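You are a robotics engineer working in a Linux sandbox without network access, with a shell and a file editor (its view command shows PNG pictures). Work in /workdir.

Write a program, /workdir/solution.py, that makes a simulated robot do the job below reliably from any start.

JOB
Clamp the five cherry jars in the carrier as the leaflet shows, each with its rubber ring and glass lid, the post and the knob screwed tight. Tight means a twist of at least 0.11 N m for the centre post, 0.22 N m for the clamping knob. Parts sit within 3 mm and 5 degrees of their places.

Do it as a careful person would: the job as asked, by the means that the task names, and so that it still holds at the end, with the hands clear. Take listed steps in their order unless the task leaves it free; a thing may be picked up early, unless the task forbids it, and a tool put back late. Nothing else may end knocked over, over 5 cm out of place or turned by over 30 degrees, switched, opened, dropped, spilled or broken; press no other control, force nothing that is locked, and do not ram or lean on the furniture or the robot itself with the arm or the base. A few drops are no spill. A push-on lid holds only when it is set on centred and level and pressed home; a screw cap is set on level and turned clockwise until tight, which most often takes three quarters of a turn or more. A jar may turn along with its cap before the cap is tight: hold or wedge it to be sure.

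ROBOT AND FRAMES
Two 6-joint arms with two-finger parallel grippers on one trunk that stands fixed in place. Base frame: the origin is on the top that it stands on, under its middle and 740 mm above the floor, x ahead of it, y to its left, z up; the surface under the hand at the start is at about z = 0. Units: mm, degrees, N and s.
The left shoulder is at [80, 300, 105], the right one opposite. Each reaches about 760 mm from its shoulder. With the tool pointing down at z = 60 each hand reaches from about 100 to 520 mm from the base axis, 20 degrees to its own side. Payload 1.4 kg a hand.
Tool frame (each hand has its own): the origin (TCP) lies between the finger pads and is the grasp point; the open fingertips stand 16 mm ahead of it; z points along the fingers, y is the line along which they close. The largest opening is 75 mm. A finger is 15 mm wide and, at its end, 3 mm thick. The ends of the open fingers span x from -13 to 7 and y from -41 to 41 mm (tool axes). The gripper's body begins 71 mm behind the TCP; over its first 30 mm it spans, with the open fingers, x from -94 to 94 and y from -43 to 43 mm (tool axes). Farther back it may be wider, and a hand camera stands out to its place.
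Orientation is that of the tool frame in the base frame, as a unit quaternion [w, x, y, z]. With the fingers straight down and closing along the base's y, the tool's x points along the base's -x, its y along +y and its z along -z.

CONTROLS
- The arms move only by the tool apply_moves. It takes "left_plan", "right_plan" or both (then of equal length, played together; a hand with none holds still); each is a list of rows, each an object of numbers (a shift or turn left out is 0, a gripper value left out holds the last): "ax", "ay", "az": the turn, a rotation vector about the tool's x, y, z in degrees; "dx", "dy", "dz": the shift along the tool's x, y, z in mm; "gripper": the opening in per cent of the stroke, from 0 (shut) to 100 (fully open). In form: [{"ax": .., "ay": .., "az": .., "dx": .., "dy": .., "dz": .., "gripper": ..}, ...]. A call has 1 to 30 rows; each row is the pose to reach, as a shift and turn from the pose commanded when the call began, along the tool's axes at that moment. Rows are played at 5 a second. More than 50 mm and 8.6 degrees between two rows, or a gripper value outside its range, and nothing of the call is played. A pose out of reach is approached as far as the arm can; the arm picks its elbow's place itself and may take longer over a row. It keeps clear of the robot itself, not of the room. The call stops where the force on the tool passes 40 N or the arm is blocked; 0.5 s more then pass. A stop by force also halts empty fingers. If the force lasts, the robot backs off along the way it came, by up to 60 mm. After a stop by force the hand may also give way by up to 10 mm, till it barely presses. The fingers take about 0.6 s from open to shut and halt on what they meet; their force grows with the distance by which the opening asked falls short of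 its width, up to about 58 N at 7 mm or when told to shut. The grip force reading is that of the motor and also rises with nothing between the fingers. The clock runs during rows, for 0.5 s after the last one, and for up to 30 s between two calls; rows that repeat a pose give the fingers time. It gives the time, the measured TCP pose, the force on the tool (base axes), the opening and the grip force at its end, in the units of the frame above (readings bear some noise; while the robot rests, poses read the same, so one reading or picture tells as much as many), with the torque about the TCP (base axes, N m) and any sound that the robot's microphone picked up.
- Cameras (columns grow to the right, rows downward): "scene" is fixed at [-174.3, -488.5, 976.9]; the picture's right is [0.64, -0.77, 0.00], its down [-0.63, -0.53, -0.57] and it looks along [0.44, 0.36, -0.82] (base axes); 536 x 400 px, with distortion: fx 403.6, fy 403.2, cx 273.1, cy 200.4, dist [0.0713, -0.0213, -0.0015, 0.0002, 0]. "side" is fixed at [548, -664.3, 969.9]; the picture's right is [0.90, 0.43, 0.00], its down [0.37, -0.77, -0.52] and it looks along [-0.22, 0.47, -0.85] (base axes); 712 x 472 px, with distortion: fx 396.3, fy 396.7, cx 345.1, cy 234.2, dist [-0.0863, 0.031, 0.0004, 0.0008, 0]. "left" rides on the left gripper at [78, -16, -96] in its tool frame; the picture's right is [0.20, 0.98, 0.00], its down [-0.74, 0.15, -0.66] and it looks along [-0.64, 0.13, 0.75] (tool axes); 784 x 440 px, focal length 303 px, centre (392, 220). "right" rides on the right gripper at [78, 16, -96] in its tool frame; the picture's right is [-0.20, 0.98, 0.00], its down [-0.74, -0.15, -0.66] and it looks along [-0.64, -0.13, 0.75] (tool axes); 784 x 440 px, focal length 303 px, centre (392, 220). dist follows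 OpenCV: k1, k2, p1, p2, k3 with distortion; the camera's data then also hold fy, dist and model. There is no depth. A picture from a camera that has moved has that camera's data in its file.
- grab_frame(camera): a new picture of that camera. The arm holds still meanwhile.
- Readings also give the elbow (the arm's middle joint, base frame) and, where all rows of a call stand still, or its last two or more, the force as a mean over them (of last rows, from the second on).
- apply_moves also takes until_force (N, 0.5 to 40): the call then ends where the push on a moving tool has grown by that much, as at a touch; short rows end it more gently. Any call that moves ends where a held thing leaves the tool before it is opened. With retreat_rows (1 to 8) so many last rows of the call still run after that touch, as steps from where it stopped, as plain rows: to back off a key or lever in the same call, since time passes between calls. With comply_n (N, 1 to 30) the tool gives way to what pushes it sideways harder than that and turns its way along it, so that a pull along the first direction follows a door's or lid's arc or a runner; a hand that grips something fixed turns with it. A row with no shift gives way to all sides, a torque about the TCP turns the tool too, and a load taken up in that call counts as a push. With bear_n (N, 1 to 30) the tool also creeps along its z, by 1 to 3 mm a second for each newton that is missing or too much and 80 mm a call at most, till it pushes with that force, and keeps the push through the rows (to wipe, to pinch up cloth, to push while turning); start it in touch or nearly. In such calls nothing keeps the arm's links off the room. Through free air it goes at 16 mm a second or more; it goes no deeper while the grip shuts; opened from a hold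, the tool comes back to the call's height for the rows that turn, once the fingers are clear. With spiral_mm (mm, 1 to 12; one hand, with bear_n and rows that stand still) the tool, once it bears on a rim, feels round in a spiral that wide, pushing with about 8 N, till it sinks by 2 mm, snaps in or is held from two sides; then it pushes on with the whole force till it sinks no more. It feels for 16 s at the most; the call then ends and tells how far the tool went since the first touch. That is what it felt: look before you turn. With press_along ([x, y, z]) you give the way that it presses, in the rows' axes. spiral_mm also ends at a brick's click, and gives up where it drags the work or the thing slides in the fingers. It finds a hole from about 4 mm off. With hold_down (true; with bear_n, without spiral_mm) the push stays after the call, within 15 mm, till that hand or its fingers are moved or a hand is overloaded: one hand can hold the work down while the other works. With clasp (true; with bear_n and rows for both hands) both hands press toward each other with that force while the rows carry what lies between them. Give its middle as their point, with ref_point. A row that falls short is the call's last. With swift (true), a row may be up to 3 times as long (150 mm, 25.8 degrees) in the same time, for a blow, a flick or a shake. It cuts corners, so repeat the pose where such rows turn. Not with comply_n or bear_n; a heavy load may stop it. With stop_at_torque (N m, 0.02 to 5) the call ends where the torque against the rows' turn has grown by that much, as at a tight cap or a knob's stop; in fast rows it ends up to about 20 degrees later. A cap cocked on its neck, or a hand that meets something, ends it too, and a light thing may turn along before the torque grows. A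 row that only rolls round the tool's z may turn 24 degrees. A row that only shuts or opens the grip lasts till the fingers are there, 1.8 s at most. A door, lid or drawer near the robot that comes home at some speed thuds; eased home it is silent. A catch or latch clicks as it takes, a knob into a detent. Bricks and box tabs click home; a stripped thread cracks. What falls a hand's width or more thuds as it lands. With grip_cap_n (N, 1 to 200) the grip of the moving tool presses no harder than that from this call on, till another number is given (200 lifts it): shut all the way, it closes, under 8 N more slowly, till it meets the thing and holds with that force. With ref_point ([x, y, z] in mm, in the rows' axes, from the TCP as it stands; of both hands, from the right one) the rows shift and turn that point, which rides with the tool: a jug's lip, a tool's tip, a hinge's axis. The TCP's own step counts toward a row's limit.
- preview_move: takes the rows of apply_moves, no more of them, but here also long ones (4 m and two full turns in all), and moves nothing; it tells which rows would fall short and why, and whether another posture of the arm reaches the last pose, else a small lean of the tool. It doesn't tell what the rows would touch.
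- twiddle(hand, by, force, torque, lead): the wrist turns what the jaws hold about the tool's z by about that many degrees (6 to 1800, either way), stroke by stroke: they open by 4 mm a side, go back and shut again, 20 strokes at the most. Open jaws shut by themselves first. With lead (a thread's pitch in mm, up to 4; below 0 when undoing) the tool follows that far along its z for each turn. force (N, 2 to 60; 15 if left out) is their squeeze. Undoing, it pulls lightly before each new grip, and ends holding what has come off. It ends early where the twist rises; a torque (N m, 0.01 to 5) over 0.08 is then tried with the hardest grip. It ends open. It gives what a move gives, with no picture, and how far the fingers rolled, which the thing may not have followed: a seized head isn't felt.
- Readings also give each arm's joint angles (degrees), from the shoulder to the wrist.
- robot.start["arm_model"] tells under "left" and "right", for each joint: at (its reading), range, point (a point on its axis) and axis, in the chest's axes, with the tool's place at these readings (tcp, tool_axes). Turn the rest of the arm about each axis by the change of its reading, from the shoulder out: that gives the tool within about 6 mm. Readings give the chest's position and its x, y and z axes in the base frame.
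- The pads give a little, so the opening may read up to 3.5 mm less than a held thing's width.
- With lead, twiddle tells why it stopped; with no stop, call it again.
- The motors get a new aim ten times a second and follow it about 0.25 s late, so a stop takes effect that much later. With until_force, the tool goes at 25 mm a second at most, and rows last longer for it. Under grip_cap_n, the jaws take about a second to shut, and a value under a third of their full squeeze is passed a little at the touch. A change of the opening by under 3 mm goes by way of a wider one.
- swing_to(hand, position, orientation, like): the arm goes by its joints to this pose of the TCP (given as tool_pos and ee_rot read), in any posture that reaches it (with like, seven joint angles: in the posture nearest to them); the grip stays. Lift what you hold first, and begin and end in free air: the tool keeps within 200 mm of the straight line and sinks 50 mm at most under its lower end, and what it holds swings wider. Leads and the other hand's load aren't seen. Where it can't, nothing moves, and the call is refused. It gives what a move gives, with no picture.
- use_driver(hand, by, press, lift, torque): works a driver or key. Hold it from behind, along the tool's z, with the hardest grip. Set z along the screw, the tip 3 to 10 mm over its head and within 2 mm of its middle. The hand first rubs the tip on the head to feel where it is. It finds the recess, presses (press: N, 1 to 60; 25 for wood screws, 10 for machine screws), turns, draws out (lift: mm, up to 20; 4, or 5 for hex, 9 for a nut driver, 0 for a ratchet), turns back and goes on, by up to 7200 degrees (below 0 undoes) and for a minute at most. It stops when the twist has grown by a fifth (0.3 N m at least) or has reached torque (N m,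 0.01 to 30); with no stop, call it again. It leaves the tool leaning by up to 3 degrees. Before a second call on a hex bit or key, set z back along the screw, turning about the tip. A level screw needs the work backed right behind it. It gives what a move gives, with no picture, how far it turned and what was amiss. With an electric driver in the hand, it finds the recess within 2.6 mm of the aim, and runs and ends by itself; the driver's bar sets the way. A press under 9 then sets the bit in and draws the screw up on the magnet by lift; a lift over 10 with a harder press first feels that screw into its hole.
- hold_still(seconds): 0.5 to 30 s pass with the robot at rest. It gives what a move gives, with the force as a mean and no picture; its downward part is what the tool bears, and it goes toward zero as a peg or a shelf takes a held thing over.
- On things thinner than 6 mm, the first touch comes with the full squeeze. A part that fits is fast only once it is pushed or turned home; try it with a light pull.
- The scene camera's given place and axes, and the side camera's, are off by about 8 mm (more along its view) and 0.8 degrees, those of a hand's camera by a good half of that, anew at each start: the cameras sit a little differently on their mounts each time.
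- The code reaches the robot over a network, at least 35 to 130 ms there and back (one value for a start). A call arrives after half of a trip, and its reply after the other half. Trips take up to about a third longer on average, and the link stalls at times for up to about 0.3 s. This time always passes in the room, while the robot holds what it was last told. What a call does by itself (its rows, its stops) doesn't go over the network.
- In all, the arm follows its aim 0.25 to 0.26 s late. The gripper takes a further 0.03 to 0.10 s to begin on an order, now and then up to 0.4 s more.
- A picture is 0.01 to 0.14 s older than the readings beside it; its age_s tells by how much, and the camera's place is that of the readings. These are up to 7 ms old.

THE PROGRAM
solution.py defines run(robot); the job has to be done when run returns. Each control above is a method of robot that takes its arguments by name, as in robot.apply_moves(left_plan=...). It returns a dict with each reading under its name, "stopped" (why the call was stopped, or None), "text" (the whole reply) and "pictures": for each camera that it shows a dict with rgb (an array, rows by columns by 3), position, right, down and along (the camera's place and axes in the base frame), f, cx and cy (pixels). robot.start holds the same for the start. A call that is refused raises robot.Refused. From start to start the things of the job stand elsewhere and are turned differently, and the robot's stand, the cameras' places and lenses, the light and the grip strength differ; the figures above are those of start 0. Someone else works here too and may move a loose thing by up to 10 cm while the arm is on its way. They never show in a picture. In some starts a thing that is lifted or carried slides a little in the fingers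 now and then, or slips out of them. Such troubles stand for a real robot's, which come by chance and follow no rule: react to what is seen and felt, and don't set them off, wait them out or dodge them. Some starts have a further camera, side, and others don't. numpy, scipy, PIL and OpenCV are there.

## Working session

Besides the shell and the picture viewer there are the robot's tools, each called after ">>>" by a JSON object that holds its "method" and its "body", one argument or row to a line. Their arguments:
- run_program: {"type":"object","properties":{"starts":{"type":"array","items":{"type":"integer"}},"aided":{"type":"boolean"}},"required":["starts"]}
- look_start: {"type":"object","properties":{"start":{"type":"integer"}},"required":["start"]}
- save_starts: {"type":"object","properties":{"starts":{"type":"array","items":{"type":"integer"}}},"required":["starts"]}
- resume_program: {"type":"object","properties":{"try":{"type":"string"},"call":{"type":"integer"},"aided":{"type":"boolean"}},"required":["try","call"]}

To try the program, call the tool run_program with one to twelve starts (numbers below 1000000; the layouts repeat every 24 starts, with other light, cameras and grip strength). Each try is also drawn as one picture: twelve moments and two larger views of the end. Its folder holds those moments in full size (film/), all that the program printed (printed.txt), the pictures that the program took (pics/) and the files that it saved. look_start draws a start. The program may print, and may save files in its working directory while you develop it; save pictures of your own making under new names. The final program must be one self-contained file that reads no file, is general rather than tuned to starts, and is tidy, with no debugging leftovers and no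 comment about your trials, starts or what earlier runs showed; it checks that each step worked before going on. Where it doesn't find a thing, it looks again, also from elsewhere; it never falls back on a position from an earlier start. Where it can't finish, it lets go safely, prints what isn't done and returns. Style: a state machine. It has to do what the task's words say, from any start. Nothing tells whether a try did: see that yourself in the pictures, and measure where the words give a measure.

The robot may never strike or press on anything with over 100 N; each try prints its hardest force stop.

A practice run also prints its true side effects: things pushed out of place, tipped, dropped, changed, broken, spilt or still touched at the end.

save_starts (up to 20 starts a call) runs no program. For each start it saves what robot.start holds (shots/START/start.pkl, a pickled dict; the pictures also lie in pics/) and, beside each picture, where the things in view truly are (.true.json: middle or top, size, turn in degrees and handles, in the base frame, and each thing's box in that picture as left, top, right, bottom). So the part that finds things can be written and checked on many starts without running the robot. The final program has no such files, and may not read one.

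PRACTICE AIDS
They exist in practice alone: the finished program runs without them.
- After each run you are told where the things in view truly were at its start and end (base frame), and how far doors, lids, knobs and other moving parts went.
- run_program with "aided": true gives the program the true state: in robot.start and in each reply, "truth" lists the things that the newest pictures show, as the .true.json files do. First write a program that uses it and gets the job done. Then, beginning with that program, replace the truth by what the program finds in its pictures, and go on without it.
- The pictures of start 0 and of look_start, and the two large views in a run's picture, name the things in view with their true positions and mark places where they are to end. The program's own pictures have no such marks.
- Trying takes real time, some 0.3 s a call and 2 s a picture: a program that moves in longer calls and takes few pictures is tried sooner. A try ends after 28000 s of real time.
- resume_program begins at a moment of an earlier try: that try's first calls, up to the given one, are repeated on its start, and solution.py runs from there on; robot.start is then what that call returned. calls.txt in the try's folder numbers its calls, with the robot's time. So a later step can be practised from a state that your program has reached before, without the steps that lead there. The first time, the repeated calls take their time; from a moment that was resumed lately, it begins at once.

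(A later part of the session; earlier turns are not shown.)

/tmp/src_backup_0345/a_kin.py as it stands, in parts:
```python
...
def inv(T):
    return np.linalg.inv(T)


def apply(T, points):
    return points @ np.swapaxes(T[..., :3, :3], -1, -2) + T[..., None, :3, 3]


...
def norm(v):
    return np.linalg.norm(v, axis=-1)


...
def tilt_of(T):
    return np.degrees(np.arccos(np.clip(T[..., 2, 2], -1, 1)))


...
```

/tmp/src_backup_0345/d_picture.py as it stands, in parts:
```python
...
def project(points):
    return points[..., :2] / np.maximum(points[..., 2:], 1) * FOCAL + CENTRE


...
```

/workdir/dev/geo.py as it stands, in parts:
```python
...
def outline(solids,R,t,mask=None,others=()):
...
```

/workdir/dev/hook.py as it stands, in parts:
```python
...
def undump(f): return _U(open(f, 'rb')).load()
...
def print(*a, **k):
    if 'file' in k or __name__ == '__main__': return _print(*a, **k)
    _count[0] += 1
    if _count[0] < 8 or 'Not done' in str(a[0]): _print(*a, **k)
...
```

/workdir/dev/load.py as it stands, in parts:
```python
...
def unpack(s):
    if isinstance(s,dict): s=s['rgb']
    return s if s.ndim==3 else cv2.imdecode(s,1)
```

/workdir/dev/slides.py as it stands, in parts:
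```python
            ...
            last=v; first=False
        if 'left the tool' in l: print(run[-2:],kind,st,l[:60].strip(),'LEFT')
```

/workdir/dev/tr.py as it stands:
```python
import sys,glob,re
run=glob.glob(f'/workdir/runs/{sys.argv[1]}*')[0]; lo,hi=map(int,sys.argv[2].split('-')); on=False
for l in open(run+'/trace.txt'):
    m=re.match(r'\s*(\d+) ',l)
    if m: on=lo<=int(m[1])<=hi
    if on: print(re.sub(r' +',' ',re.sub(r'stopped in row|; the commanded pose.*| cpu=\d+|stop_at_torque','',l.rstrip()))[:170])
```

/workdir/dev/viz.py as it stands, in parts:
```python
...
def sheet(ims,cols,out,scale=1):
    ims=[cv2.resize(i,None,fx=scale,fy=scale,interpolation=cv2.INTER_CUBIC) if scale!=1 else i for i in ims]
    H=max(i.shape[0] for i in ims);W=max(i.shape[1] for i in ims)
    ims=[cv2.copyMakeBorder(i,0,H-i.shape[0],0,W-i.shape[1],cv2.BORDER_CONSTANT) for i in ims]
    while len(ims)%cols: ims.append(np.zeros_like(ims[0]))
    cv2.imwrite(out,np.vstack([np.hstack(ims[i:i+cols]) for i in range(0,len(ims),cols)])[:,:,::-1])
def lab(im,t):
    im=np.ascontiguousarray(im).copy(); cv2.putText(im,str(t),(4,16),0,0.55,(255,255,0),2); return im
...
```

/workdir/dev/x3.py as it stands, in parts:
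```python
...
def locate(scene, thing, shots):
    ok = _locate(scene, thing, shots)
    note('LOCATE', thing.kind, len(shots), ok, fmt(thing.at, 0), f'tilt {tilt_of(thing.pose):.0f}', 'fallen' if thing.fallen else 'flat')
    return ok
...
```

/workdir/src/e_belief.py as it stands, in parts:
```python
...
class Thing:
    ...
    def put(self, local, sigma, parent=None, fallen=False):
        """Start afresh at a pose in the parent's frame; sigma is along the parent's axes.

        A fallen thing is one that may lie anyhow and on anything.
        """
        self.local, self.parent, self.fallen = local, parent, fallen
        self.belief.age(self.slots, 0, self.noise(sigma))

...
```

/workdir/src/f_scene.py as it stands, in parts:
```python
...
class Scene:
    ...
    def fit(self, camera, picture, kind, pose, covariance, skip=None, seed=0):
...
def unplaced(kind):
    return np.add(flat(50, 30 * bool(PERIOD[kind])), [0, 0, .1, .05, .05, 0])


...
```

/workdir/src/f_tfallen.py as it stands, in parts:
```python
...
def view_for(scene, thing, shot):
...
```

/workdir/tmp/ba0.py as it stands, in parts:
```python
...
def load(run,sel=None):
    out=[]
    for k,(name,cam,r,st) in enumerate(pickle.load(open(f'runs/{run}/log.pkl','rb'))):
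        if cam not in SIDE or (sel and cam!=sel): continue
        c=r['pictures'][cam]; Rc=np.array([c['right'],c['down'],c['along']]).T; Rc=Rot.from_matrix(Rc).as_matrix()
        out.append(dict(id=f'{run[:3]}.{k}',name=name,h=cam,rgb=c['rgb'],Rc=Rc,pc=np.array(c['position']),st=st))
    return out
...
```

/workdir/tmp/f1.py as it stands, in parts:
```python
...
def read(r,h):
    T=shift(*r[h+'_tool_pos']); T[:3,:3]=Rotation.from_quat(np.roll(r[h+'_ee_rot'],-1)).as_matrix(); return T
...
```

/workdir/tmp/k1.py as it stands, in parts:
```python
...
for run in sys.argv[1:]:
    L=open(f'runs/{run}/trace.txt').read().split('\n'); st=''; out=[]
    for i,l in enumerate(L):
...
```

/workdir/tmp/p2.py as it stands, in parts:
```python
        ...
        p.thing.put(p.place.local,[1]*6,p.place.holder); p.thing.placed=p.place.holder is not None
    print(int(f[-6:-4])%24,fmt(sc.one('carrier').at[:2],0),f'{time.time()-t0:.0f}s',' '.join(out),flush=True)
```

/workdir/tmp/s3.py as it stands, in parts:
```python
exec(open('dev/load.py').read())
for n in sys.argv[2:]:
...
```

```bash
cd /workdir && python dev/tr.py 026_start78 176-405 | cut -c1-175 | grep -E "^[0-9]|TROUBLE|OFFSET|LOOK" | awk '/LOOK/{n++; if(n>4 && n%4) next} !/LOOK/{n=0} {print}' | head -120
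```

```text
 176 LOOK UNSEEN rel[2.4 8.3 -8.1] tilt 0.1 yaw -164 rrcjP
176 CHOOSE t=389
176 SEARCH jar t=389
 179 LOOK UNSEEN krrrcjjP
179 CHOOSE t=398
179 SEARCH jar t=398
 181 LOOK UNSEEN rcjjP
 182 LOOK seen rcjjjP
182 CHOOSE t=400
183 APPROACH jar left at [186 312 23] pitch 31 -> [194 289 8] FALLEN tilt 61 t=416
 185 LOOK seen STRAYED-jar hand[57.2 -32.9 121.0 -29.9 -11.6 21.7] llslkrrcjP
185 CHOOSE t=421
185 APPROACH jar left at [198 309 23] pitch 24 -> [194 289 8] FALLEN tilt 69 t=421
 187 LOOK seen STRAYED-jar hand[56.3 -76.0 96.4 -18.6 -9.2 2.4] lwkrcjP
 189 LOOK seen STRAYED-jar hand[-13.7 -37.4 35.1 -0.8 0.5 -0.1] wkrcjP
189 GRASP jar t=430
 191 LOOK seen hand[-7.2 -13.3 12.7 -0.0 0.5 0.7] krcjP
 193 LOOK seen hand[0.0 -0.5 -0.4 -0.0 -0.2 0.0] krcjP
 196 LOOK seen rel[-2.6 -17.0 68.1] tilt 68.4 yaw 133 wkrrcjP inhand[0.9 -0.1 -1.8 -0.1 -0.6 -0.0]
196 CARRY jar t=440
TROUBLE the arm falls short of a pose
198 RECOVER jar t=443
 200 LOOK seen rel[-2.2 -16.9 74.0] tilt 68.1 yaw 133 wkrrcjP inhand[0.9 -0.1 -1.7 -0.1 -0.6 -0.0]
200 CARRY jar t=444
 202 LOOK UNSEEN rel[8.4 -27.3 84.0] tilt 49.5 yaw 161 rrrrcj inhand[0.9 -0.1 -1.7 -0.1 -0.6 -0.0]
 204 LOOK UNSEEN rel[6.4 -2.9 43.2] tilt 1.7 yaw -123 wkcjP inhand[0.9 -0.1 -1.7 -0.1 -0.6 -0.0]
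 206 LOOK seen rel[0.4 -0.4 19.3] tilt 0.2 yaw -122 wkcjjP inhand[0.9 -0.0 -1.7 -0.1 -0.7 -0.0]
206 SEAT jar t=460
 210 LOOK seen rel[-1.1 0.7 8.4] tilt 0.2 yaw -122 wkcjjP inhand[0.9 -0.0 -1.7 -0.1 -0.7 -0.0]
 212 LOOK seen rel[-2.7 0.4 17.7] tilt 0.5 yaw -122 wkcjjP inhand[0.9 -0.0 -1.7 -0.1 -0.7 -0.0]
 218 LOOK seen rel[-1.4 -0.2 6.8] tilt 0.7 yaw -123 kcjjP inhand[0.9 -0.0 -1.8 -0.1 -0.7 -0.0]
 220 LOOK seen rel[-0.1 0.5 15.5] tilt 0.2 yaw -123 wkcjjP inhand[0.9 -0.0 -1.7 -0.1 -0.7 -0.0]
 233 LOOK seen rel[-1.5 -1.1 17.0] tilt 0.3 yaw -123 wkcjjP inhand[0.9 0.0 -1.7 -0.1 -0.7 -0.0]
 248 LOOK seen rel[-2.5 -0.3 16.2] tilt 0.2 yaw -122 wkcjjP inhand[0.9 0.0 -1.7 -0.1 -0.7 -0.0]
TROUBLE the jar does not go on
248 RECOVER jar t=516
 250 LOOK UNSEEN rel[-2.2 -0.7 42.5] tilt 0.2 yaw -122 wkcjP inhand[0.9 0.0 -1.7 -0.1 -0.7 -0.0]
250 CARRY jar t=519
 252 LOOK seen rel[-53.7 57.6 74.1] tilt 0.7 yaw 13 lllkrcj inhand[0.9 0.0 -1.7 -0.1 -0.7 -0.0]
 254 LOOK seen rel[-0.8 -1.2 26.5] tilt 0.3 yaw -7 llwkj inhand[0.9 0.0 -1.7 -0.1 -0.7 -0.0]
 256 LOOK seen rel[1.6 0.5 7.1] tilt 0.3 yaw -7 llswkj inhand[0.9 0.0 -1.7 -0.1 -0.7 -0.0]
256 SEAT jar t=532
 259 LOOK seen rel[0.7 -0.5 2.5] tilt 0.1 yaw -7 lllswkj inhand[0.9 0.0 -1.7 -0.1 -0.7 -0.0]
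260 RELEASE jar t=537
262 CHECK jar t=542
 263 LOOK seen rel[1.2 -0.6 0.0] tilt 0.0 yaw -0 llllsswkj
263 CHOOSE t=542
263 APPROACH jar left at [271 79 0] pitch 20 -> [194 289 8] t=542
 264 LOOK seen hand[2.5 -2.0 47.9 -47.7 15.6 95.0] llllsswkj
 266 LOOK seen hand[-0.7 0.3 64.3 -0.1 0.4 0.5] lllslcj
266 GRASP jar t=552
 268 LOOK seen hand[-0.8 1.0 20.0 0.1 0.2 0.2] llslcj
 270 LOOK seen hand[-0.2 -0.1 -0.8 0.1 0.2 -0.3] lllcj
 273 LOOK seen STRAYED-jar rel[-127.1 186.2 15.0] tilt 6.2 yaw 160 lllcj inhand[-0.6 0.1 -2.4 -1.3 -5.8 -1.0]
273 CARRY jar t=562
 275 LOOK seen rel[-51.4 72.0 66.7] tilt 0.9 yaw -173 llslwkcjP inhand[-0.6 0.1 -2.4 -1.4 -5.9 -1.0]
 277 LOOK seen rel[-1.0 0.2 41.1] tilt 0.5 yaw -144 wkcjP inhand[-0.6 0.2 -2.4 -1.4 -5.9 -1.1]
 279 LOOK seen rel[0.8 -1.0 19.6] tilt 0.4 yaw -144 wkcjP inhand[-0.6 0.2 -2.4 -1.5 -5.9 -1.1]
279 SEAT jar t=573
 283 LOOK seen rel[-0.2 -0.5 12.5] tilt 0.6 yaw -144 kcjP inhand[-0.6 0.2 -2.4 -1.5 -5.9 -1.1]
 285 LOOK seen rel[-1.5 1.0 17.0] tilt 0.7 yaw -144 wkcjP inhand[-0.6 0.2 -2.5 -1.5 -5.9 -1.1]
 288 LOOK seen rel[0.5 -1.5 13.1] tilt 0.3 yaw -144 kcjP inhand[-0.6 0.2 -2.5 -1.5 -6.0 -1.1]
 290 LOOK seen rel[-0.2 -0.4 17.1] tilt 0.1 yaw -144 wkcjP inhand[-0.6 0.2 -2.5 -1.5 -6.0 -1.1]
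 301 LOOK seen rel[-1.0 -1.1 16.4] tilt 0.2 yaw -144 kcjP inhand[-0.6 0.2 -2.5 -1.6 -6.0 -1.1]
 313 LOOK seen rel[-0.8 2.2 15.2] tilt 0.5 yaw -144 kcjP inhand[-0.6 0.3 -2.5 -1.6 -6.0 -1.1]
TROUBLE the jar does not go on
313 RECOVER jar t=618
 315 LOOK seen rel[-1.9 2.9 41.7] tilt 0.5 yaw -144 wkcjP inhand[-0.6 0.3 -2.5 -1.6 -6.0 -1.1]
315 CARRY jar t=621
 316 LOOK seen rel[-1.9 2.9 41.7] tilt 0.5 yaw -144 wkcjP inhand[-0.6 0.3 -2.5 -1.6 -6.0 -1.1]
 318 LOOK seen rel[-0.3 1.5 41.3] tilt 0.6 yaw -144 wkcjP inhand[-0.6 0.3 -2.5 -1.6 -6.0 -1.1]
 320 LOOK seen rel[2.5 -1.9 19.7] tilt 0.5 yaw -144 kcjP inhand[-0.6 0.3 -2.5 -1.6 -6.0 -1.1]
320 SEAT jar t=628
 323 LOOK seen rel[0.4 -0.8 12.9] tilt 0.4 yaw -144 kcjP inhand[-0.6 0.3 -2.5 -1.6 -6.0 -1.1]
 325 LOOK seen rel[-0.8 -0.1 17.1] tilt 0.0 yaw -144 kcjP inhand[-0.6 0.3 -2.5 -1.6 -6.0 -1.1]
 329 LOOK seen rel[0.0 -0.4 12.6] tilt 0.6 yaw -144 kcjP inhand[-0.6 0.3 -2.5 -1.6 -6.0 -1.1]
 331 LOOK seen rel[-1.5 0.5 16.1] tilt 0.4 yaw -144 kcjP inhand[-0.6 0.3 -2.5 -1.6 -6.0 -1.1]
 342 LOOK seen rel[-1.1 -1.0 16.6] tilt 0.1 yaw -144 wkcjP inhand[-0.6 0.3 -2.5 -1.6 -6.0 -1.1]
 354 LOOK seen rel[-1.2 2.3 16.5] tilt 0.4 yaw -144 kcjP inhand[-0.6 0.3 -2.5 -1.6 -6.0 -1.1]
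TROUBLE the jar does not go on
354 RECOVER jar t=675
 356 LOOK seen rel[-1.0 2.5 42.6] tilt 0.3 yaw -144 wkcjP inhand[-0.6 0.3 -2.5 -1.6 -6.0 -1.1]
356 CARRY jar t=678
 358 LOOK seen rel[-70.8 47.5 60.4] tilt 0.9 yaw 21 llslcjP inhand[-0.6 0.3 -2.5 -1.6 -6.0 -1.1]
 360 LOOK seen rel[-0.1 0.4 25.5] tilt 0.3 yaw 7 llscj inhand[-0.6 0.3 -2.5 -1.6 -6.0 -1.1]
 362 LOOK seen rel[-0.7 1.0 5.7] tilt 0.2 yaw 7 llscj inhand[-0.6 0.3 -2.5 -1.6 -6.0 -1.1]
362 SEAT jar t=689
 366 LOOK seen STRAYED-jar rel[3.1 0.6 1.6] tilt 2.4 yaw 7 llscj inhand[-1.6 0.6 -1.1 -3.3 -6.2 -2.0]
 368 LOOK seen rel[3.8 -1.0 1.7] tilt 2.6 yaw 8 llscj inhand[-1.5 0.7 -1.1 -3.6 -6.0 -2.2]
 372 LOOK seen rel[0.9 1.3 1.8] tilt 0.6 yaw 7 llscj inhand[-1.5 0.7 -1.1 -3.7 -6.0 -2.3]
373 RELEASE jar t=705
375 CHECK jar t=708
 376 LOOK UNSEEN rel[0.9 1.9 0.0] tilt 0.0 yaw -0 llslc
 378 LOOK seen rel[-1.4 7.4 0.0] tilt 0.0 yaw -0 llslcjP
378 CHOOSE t=711
378 APPROACH jar left at [273 87 0] pitch 20 -> [194 289 8] t=711
 379 LOOK seen hand[0.3 -4.2 84.4 7.0 -4.1 6.6] llslcjP
 381 LOOK seen hand[0.5 1.1 65.1 0.9 -0.5 0.1] lllslcjP
381 GRASP jar t=717
 383 LOOK seen hand[-0.4 1.1 20.5 -0.3 -0.2 -0.1] llslcj
 385 LOOK UNSEEN hand[0.3 -0.5 -0.8 0.1 -0.1 -0.1] lllc
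 388 LOOK seen rel[-131.7 172.4 14.4] tilt 0.7 yaw 160 llslcj inhand[2.2 -0.1 -2.4 -0.2 -0.2 -0.1]
388 CARRY jar t=726
 391 LOOK seen rel[-30.0 -62.8 42.0] tilt 1.3 yaw -9 kcjjjP inhand[2.2 -0.1 -2.3 -0.1 -0.2 -0.1]
 393 LOOK seen rel[3.5 -0.2 41.4] tilt 1.0 yaw 29 rrcjP inhand[2.2 -0.1 -2.4 -0.1 -0.2 -0.1]
 395 LOOK seen rel[-0.3 0.3 21.0] tilt 0.6 yaw 29 rcjP inhand[2.2 -0.1 -2.3 -0.1 -0.3 -0.1]
395 SEAT jar t=749
 401 LOOK seen rel[0.1 1.8 0.9] tilt 0.6 yaw 29 cjP inhand[2.2 -0.1 -2.3 -0.2 -0.3 -0.1]
402 RELEASE jar t=759
404 CHECK jar t=763
 405 LOOK seen rel[0.2 0.7 0.2] tilt 0.3 yaw -0 rrcjP
OFFSET True [0.7 0.2 0.3 0.0] [192 289 46]y-123t0
405 CHOOSE t=763
405 APPROACH jar left at [311 441 -0] pitch 0 -> [221 216 8] t=763
```

```bash
cd /workdir && cat > tmp/s4.py <<'EOF'
exec(open('dev/load.py').read())
import re
def events(run):
    lines=open(f'runs/{run}/trace.txt').read().split('\n'); out=[]; ck=None; since=0
    for i,l in enumerate(lines):
        m=re.match(r'(\d+) SEARCH',l)
        if m: ck=int(m[1])
        if 'FORCED' in l or 'left the tool' in l or ' TUMBLE ' in l and re.match(r'\d+ TUMBLE',l): since=0
        if l.startswith('LOCATE'):
            nxt=next((int(x.split()[0]) for x in lines[i:] if re.match(r'\d+ CHOOSE',x)),None)
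            after=next((x for x in lines[i:] if re.match(r'TROUBLE|\d+ (CARRY|TUMBLE|SEARCH)',x)),'')
            since+=1
            if nxt and since<=MAXS: out.append((ck,nxt,l,after[:40]))
    return out
MAXS=1
def setup(run,ck,nxt):
    job=undump(f'runs/{run}/ck{ck:04d}_search.pkl')[0]; j2=undump(f'runs/{run}/ck{nxt:04d}_choose.pkl')[0]
    t=j2.thing; t.put(job.thing.pose,unplaced(t.kind),fallen=True); t.credit=0
    return j2.scene,t,j2.shots
def report(scene,t,shots):
    views=[view_for(scene,t,s) for s in shots]
    out=[]
    for v in views:
        f=scene.fit(v.camera,v.picture,t.kind,t.pose,np.diag(np.array([1,1,1,2,2,2.])**2),t)
        out.append(f'{f.edge:.2f}/{f.colour:.2f}/{f.agreement:.2f}/{f.outline.share:.1f}' if f.in_view else '-')
    return ' '.join(out)
if __name__=='__main__':
  for run in sys.argv[1:]:
    for ck,nxt,l,after in events(run):
        scene,t,shots=setup(run,ck,nxt); t0=time.time()
        ok=locate(scene,t,shots)
        print(run[-2:],ck,l[7:52].ljust(46),'|',after[:24].ljust(24),'|',ok,np.round(t.at),round(tilt_of(t.pose)),report(scene,t,shots) if ok else '',f'{time.time()-t0:.0f}s',flush=True)
EOF
(timeout 550 python tmp/s4.py 026_start{73,74,75,76,78,79} > tmp/s4a.txt 2>&1 &) ; timeout 550 python tmp/s4.py 026_start{80,81,82,85,87,88} > tmp/s4b.txt 2>&1; sleep 20; cat tmp/s4a.txt tmp/s4b.txt
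```

```text
73 64 post 3 False [334 127 0] tilt 0 fallen         | 67 SEARCH post  t=153 cp | False [334. 127.   0.] 0  3s
73 94 post 3 True [344 290 12] tilt 91 fallen        | 109 CARRY post  t=240 cp | True [344. 290.  12.] 91 0.71/0.71/0.81/0.8 0.75/0.75/0.85/1.0 0.85/0.85/0.92/0.9 3s
73 696 star 3 True [449 -55 0] tilt 0 flat            | 714 CARRY star  t=1373 c | True [449. -55.   0.] 0 0.71/0.88/0.72/0.3 0.70/0.83/0.78/0.9 0.71/0.85/0.80/0.3 5s
73 756 washer 3 True [427 323 34] tilt 37 fallen      | TROUBLE the arm falls sh | True [427. 323.  34.] 37 0.63/0.38/0.66/1.0 0.70/0.27/0.81/1.0 0.75/0.45/0.74/1.0 3s
74 582 lid 3 True [469 -302 0] tilt 0 flat            | 596 CARRY lid  t=1117 cp | True [ 469. -302.    0.] 0 0.97/0.83/0.93/0.3 0.88/0.67/0.88/1.0 0.76/0.59/0.50/0.4 3s
74 663 washer 3 True [485 -73 24] tilt 30 fallen      | 670 SEARCH washer  t=124 | True [485. -73.  24.] 30 0.19/0.12/0.24/1.0 0.71/0.29/0.75/1.0 0.71/0.22/0.75/1.0 3s
75 65 post 3 True [217 -105 17] tilt 75 fallen       | 79 TUMBLE post  t=163 cp | True [ 217. -105.   17.] 75 0.77/0.77/0.80/1.0 0.50/0.50/0.74/1.0 0.63/0.63/0.85/1.0 3s
75 89 post 3 True [336 -429 15] tilt 94 fallen       | 105 CARRY post  t=211 cp | True [ 336. -429.   15.] 94 0.81/0.81/0.86/1.0 0.65/0.65/0.76/1.0 0.81/0.81/0.85/1.0 4s
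75 228 jar 3 True [266 -59 20] tilt 25 fallen         | TROUBLE the jar is not w | True [263. -60.  24.] 26 0.50/0.35/0.38/1.0 0.31/0.29/0.29/0.9 0.61/0.36/0.37/1.0 5s
75 322 jar 3 False [312 -90 0] tilt 0 fallen          | 324 SEARCH jar  t=660 cp | False [312. -90.   0.] 0  4s
75 350 jar 3 True [360 -266 1] tilt 6 fallen          | 365 CARRY jar  t=756 cpu | True [ 369. -265.    1.] 5 0.33/0.15/0.34/0.7 0.53/0.38/0.43/1.0 0.47/0.37/0.24/1.0 5s
75 465 ring 3 True [189 -166 80] tilt 14 fallen       | 482 CARRY ring  t=991 cp | True [ 189. -166.   80.] 14 0.81/0.75/0.69/1.0 0.71/0.75/0.58/1.0 0.78/0.65/0.67/1.0 4s
75 515 ring 3 True [310 7 0] tilt 0 flat              | 531 CARRY ring  t=1085 c | True [310.   7.   0.] 0 0.87/0.95/0.72/1.0 0.78/0.85/0.77/0.9 0.82/0.97/0.87/1.0 4s
75 570 ring 3 True [254 -132 74] tilt 0 fallen        | 587 CARRY ring  t=1194 c | True [ 254. -132.   74.] 0 0.86/0.71/0.74/0.9 0.82/0.70/0.66/0.9 0.78/0.65/0.70/0.9 4s
75 596 ring 3 True [223 1 6] tilt 13 fallen           | 611 CARRY ring  t=1256 c | True [223.   1.   7.] 13 0.76/0.84/0.76/0.7 0.69/0.35/0.55/0.4 0.68/0.80/0.72/0.7 4s
75 911 knob 3 True [280 -59 92] tilt 39 fallen        | TROUBLE the knob is not  | True [280. -59.  92.] 39 0.93/0.69/0.79/1.0 0.77/0.68/0.60/0.9 0.44/0.42/0.33/1.0 4s
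76 437 lid 3 True [403 10 74] tilt 2 fallen           | 452 CARRY lid  t=902 cpu | True [403.  10.  74.] 2 0.88/0.77/0.86/0.7 0.77/0.71/0.68/0.7 0.75/0.44/0.57/0.9 4s
76 509 lid 3 True [202 42 0] tilt 0 flat              | 525 CARRY lid  t=1042 cp | True [202.  42.   0.] 0 0.87/0.62/0.62/1.0 0.86/0.56/0.77/1.0 0.85/0.60/0.75/1.0 4s
76 572 lid 3 True [360 76 75] tilt 1 fallen           | 588 CARRY lid  t=1169 cp | True [360.  76.  75.] 1 0.90/0.76/0.82/0.8 0.78/0.67/0.72/0.7 0.79/0.46/0.61/0.8 4s
76 630 star 3 True [365 3 90] tilt 0 fallen           | 646 CARRY star  t=1286 c | True [365.   3.  90.] 0 0.62/0.86/0.73/0.3 0.57/0.36/0.59/0.9 0.64/0.67/0.66/0.9 6s
76 685 washer 3 True [485 148 9] tilt 50 fallen       | 688 SEARCH washer  t=135 | True [485. 148.   9.] 50 0.54/0.23/0.40/1.0 0.50/0.23/0.47/1.0 0.72/0.34/0.74/0.9 3s
78 67 post 3 True [274 263 6] tilt 0 fallen          | 83 CARRY post  t=177 cpu | True [274. 263.   6.] 0 0.59/0.59/0.76/0.5 0.65/0.65/0.75/0.9 0.68/0.68/0.82/0.9 3s
78 179 jar 3 True [190 311 21] tilt 60 fallen         | 196 CARRY jar  t=440 cpu | True [197. 312.  28.] 66 0.58/0.50/0.41/1.0 0.64/0.31/0.45/1.0 0.62/0.23/0.49/1.0 5s
78 584 ring 3 True [433 332 0] tilt 0 flat            | TROUBLE stopped in row 3 | True [433. 332.   0.] 0 0.88/0.88/0.67/1.0 0.90/0.82/0.67/0.8 0.87/0.89/0.84/1.0 4s
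78 656 ring 3 True [465 446 14] tilt 22 fallen        | 670 CARRY ring  t=1220 c | True [465. 446.  14.] 22 0.81/0.70/0.89/1.0 0.76/0.73/0.77/1.0 0.82/0.58/0.82/1.0 4s
78 705 ring 3 True [366 244 5] tilt 12 fallen         | 721 CARRY ring  t=1320 c | True [366. 244.   5.] 12 0.81/0.85/0.72/1.0 0.52/0.62/0.44/0.3 0.80/0.84/0.81/1.0 3s
78 994 knob 3 False [255 271 0] tilt 0 fallen         | 997 SEARCH knob  t=1737  | False [255. 271.   0.] 0  2s
79 66 post 3 True [309 22 12] tilt 0 fallen          | 147 CARRY jar  t=342 cpu | True [309.  22.  12.] 0 0.67/0.67/0.74/1.0 0.69/0.69/0.83/1.0 0.59/0.59/0.69/1.0 3s
79 343 ring 3 True [421 289 4] tilt 1 fallen          | 359 CARRY ring  t=710 cp | True [421. 289.   4.] 1 0.95/0.97/0.90/0.6 0.85/0.96/0.87/1.0 0.87/0.94/0.89/0.9 3s
79 390 ring 3 True [427 194 0] tilt 0 flat            | 404 CARRY ring  t=790 cp | True [427. 194.   0.] 0 0.94/0.98/0.86/0.5 0.85/0.97/0.74/1.0 0.88/0.92/0.80/0.8 3s
79 410 ring 3 True [447 155 13] tilt 19 fallen        | 424 CARRY ring  t=830 cp | True [447. 155.  13.] 19 0.81/0.72/0.69/1.0 0.74/0.73/0.72/1.0 0.81/0.65/0.77/1.0 4s
79 725 knob 3 True [313 -16 98] tilt 74 fallen        | 740 CARRY knob  t=1352 c | True [313. -16.  98.] 74 - 0.59/0.83/0.77/0.7 0.66/0.71/0.64/1.0 2s
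80 68 post 3 True [328 150 10] tilt 0 fallen         | 147 CARRY jar  t=344 cpu | True [328. 150.  10.] 0 0.61/0.61/0.72/1.0 0.73/0.73/0.81/1.0 0.58/0.58/0.79/1.0 3s
80 494 lid 3 True [332 -32 0] tilt 0 flat             | 510 CARRY lid  t=984 cpu | True [332. -32.   0.] 0 0.83/0.59/0.68/1.0 0.81/0.52/0.68/1.0 0.86/0.69/0.76/0.8 4s
80 542 lid 3 True [219 43 0] tilt 0 flat              | 559 CARRY lid  t=1080 cp | True [219.  43.   0.] 0 0.89/0.63/0.75/1.0 0.92/0.62/0.82/1.0 0.85/0.56/0.72/1.0 4s
80 601 lid 3 True [369 27 0] tilt 0 flat              | 618 CARRY lid  t=1194 cp | True [369.  27.   0.] 0 0.89/0.93/0.85/0.2 0.78/0.55/0.78/0.8 0.78/0.73/0.64/0.6 3s
80 703 star 3 True [454 -3 0] tilt 0 flat             | 720 CARRY star  t=1385 c | True [454.  -3.   0.] 0 - 0.64/0.75/0.75/0.9 0.71/0.79/0.81/0.5 4s
80 758 washer 3 True [488 231 8] tilt 44 fallen       | 762 SEARCH washer  t=145 | True [488. 231.   8.] 44 0.70/0.34/0.77/0.9 0.57/0.35/0.57/1.0 0.57/0.16/0.64/1.0 3s
81 63 post 3 True [434 17 11] tilt 92 fallen         | 79 TUMBLE post  t=166 cp | True [434.  17.  11.] 92 0.66/0.66/0.77/1.0 0.62/0.62/0.82/1.0 0.72/0.72/0.74/0.8 3s
81 90 post 3 True [123 96 22] tilt 93 fallen         | 105 TUMBLE post  t=222 c | True [123.  96.  22.] 93 0.60/0.60/0.51/1.0 0.48/0.48/0.39/1.0 0.39/0.39/0.35/0.8 3s
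81 115 post 3 True [343 409 4] tilt 90 fallen         | 131 TUMBLE post  t=279 c | True [343. 409.   4.] 90 0.85/0.85/0.71/1.0 0.66/0.66/0.73/1.0 0.78/0.78/0.72/1.0 3s
81 141 post 3 True [119 76 9] tilt 89 fallen          | 157 TUMBLE post  t=338 c | True [119.  76.   9.] 89 0.68/0.68/0.60/1.0 0.69/0.69/0.63/1.0 0.60/0.60/0.76/1.0 3s
81 168 post 3 True [351 245 10] tilt 91 fallen        | 183 TUMBLE post  t=401 c | True [351. 245.  10.] 91 0.69/0.69/0.78/1.0 0.60/0.60/0.78/1.0 0.73/0.73/0.91/1.0 3s
81 194 post 3 True [118 80 9] tilt 89 fallen          | TROUBLE stopped in row 5 | True [118.  80.   9.] 89 0.69/0.69/0.67/1.0 0.75/0.75/0.73/1.0 0.69/0.69/0.85/1.0 3s
81 231 post 3 True [317 177 19] tilt 96 fallen        | 245 TUMBLE post  t=537 c | True [316. 175.  14.] 86 0.58/0.58/0.77/0.8 0.40/0.40/0.51/1.0 0.59/0.59/0.70/0.9 3s
81 255 post 3 True [305 156 21] tilt 98 fallen        | 273 TUMBLE post  t=598 c | True [305. 156.  21.] 98 0.56/0.56/0.72/0.8 0.59/0.59/0.65/0.9 0.62/0.62/0.72/0.9 3s
81 283 post 3 True [344 224 8] tilt 82 fallen         | 300 CARRY post  t=660 cp | True [344. 224.   8.] 82 0.69/0.69/0.86/1.0 0.45/0.45/0.63/1.0 0.69/0.69/0.74/1.0 3s
82 319 ring 3 True [489 -174 0] tilt 0 flat           | 335 CARRY ring  t=688 cp | True [ 489. -174.    0.] 0 0.87/0.97/0.84/1.0 0.86/0.95/0.77/1.0 0.86/0.96/0.89/1.0 4s
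82 370 ring 3 True [346 -212 74] tilt 0 fallen        | 385 CARRY ring  t=797 cp | True [ 346. -212.   74.] 0 0.91/0.77/0.84/1.0 0.85/0.79/0.73/0.9 0.87/0.73/0.76/1.0 4s
82 465 ring 3 True [469 52 9] tilt 20 fallen          | 482 CARRY ring  t=983 cp | True [469.  52.   9.] 20 0.81/0.67/0.71/0.4 0.76/0.74/0.74/1.0 0.76/0.74/0.74/1.0 3s
82 562 lid 3 True [361 -376 8] tilt 19 fallen         | 576 CARRY lid  t=1157 cp | True [ 361. -376.    8.] 19 0.86/0.55/0.68/1.0 0.85/0.58/0.76/1.0 0.74/0.00/0.54/0.5 3s
82 609 lid 3 True [286 -257 5] tilt 11 fallen         | 617 SEARCH lid  t=1238 c | True [ 286. -257.    5.] 11 0.87/0.72/0.85/1.0 0.86/0.76/0.92/1.0 0.85/0.73/0.87/1.0 4s
82 671 lid 3 True [334 -127 34] tilt 84 fallen        | 685 CARRY lid  t=1374 cp | True [ 334. -126.   34.] 84 0.50/0.52/0.62/0.4 0.59/0.52/0.56/0.5 0.57/0.51/0.70/0.8 4s
82 691 lid 3 True [182 -116 0] tilt 0 flat            | 705 CARRY lid  t=1414 cp | True [ 182. -116.    0.] 0 0.95/0.92/0.86/0.4 0.92/0.72/0.61/1.0 0.90/0.65/0.68/1.0 4s
85 717 lid 3 True [286 -217 76] tilt 0 fallen         | 733 CARRY star  t=1304 c | True [ 286. -217.   76.] 0 0.82/0.66/0.80/0.8 0.65/0.45/0.65/0.9 0.76/0.82/0.92/1.0 4s
85 739 star 3 True [389 -390 0] tilt 0 flat           | 756 CARRY star  t=1351 c | True [ 389. -390.    0.] 0 0.70/0.87/0.76/1.0 0.64/0.82/0.73/0.8 0.71/0.90/0.71/0.3 6s
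85 797 washer 3 True [379 -114 45] tilt 41 fallen     | 804 SEARCH washer  t=143 | True [ 379. -114.   45.] 41 0.74/0.35/0.86/1.0 0.72/0.50/0.89/1.0 - 3s
87 62 post 3 True [408 -61 7] tilt 0 fallen          | 76 CARRY post  t=160 cpu | True [408. -61.   7.] 0 0.63/0.63/0.77/0.9 0.76/0.76/0.86/0.9 0.69/0.69/0.83/0.9 3s
87 360 ring 3 True [273 -90 74] tilt 1 fallen         | 374 CARRY ring  t=764 cp | True [273. -90.  74.] 1 0.83/0.87/0.74/1.0 0.81/0.79/0.71/0.9 0.84/0.82/0.79/1.0 4s
87 384 ring 3 True [349 -115 74] tilt 1 fallen        | 400 CARRY ring  t=822 cp | True [ 349. -115.   74.] 1 0.86/0.82/0.83/0.9 0.85/0.84/0.75/1.0 0.89/0.77/0.73/1.0 4s
87 713 knob 3 True [278 -211 0] tilt 0 flat           | 727 CARRY knob  t=1389 c | True [ 278. -211.    0.] 0 - 0.93/0.61/0.63/1.0 0.89/0.53/0.71/1.0 3s
88 362 ring 3 True [503 169 15] tilt 1 fallen         | 380 CARRY ring  t=793 cp | True [504. 169.  14.] 1 0.63/0.89/0.79/0.3 0.69/0.85/0.88/0.3 0.77/0.95/0.92/0.3 3s
```

```bash
cd /workdir && cat > tmp/s5.py <<'EOF'
exec(open('dev/load.py').read())
ims=[]
for run,ns in eval(sys.argv[1]):
    fs=sorted(glob.glob(f'runs/{run}/look*.pkl'))
    for n in ns:
        f=next(f for f in fs if int(f[-8:-4])>=n)
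        sc,h,s,tag=undump(f)[:4]; im=unpack(s).copy(); arm=sc.arms[h]
        a,b=sc.rack[0,:2],sc.rack[-1,:2]; d=(b-a)/norm(b-a); e=np.array([d[1],-d[0]])
        for w,z,c in ((17,16,(0,255,255)),(25,0,(255,0,255))):
            pts=np.array([[*(p+k*w*e),z] for p in np.linspace(a-15*d,b+15*d,40) for k in (1,-1)])
            P=apply(inv(arm.camera),pts)
            for x,y in project(P[P[:,2]>20]): cv2.circle(im,(int(x),int(y)),1,c,-1)
        ims.append(lab(im,f'{run[-2:]} {f[-8:-4]} {tag}'))
sheet(ims,2,'tmp/a.png')
EOF
timeout 100 python tmp/s5.py "[('026_start78',[589,591,593,599]),('026_start73',[754,759])]"
```

```text
(no output)
```

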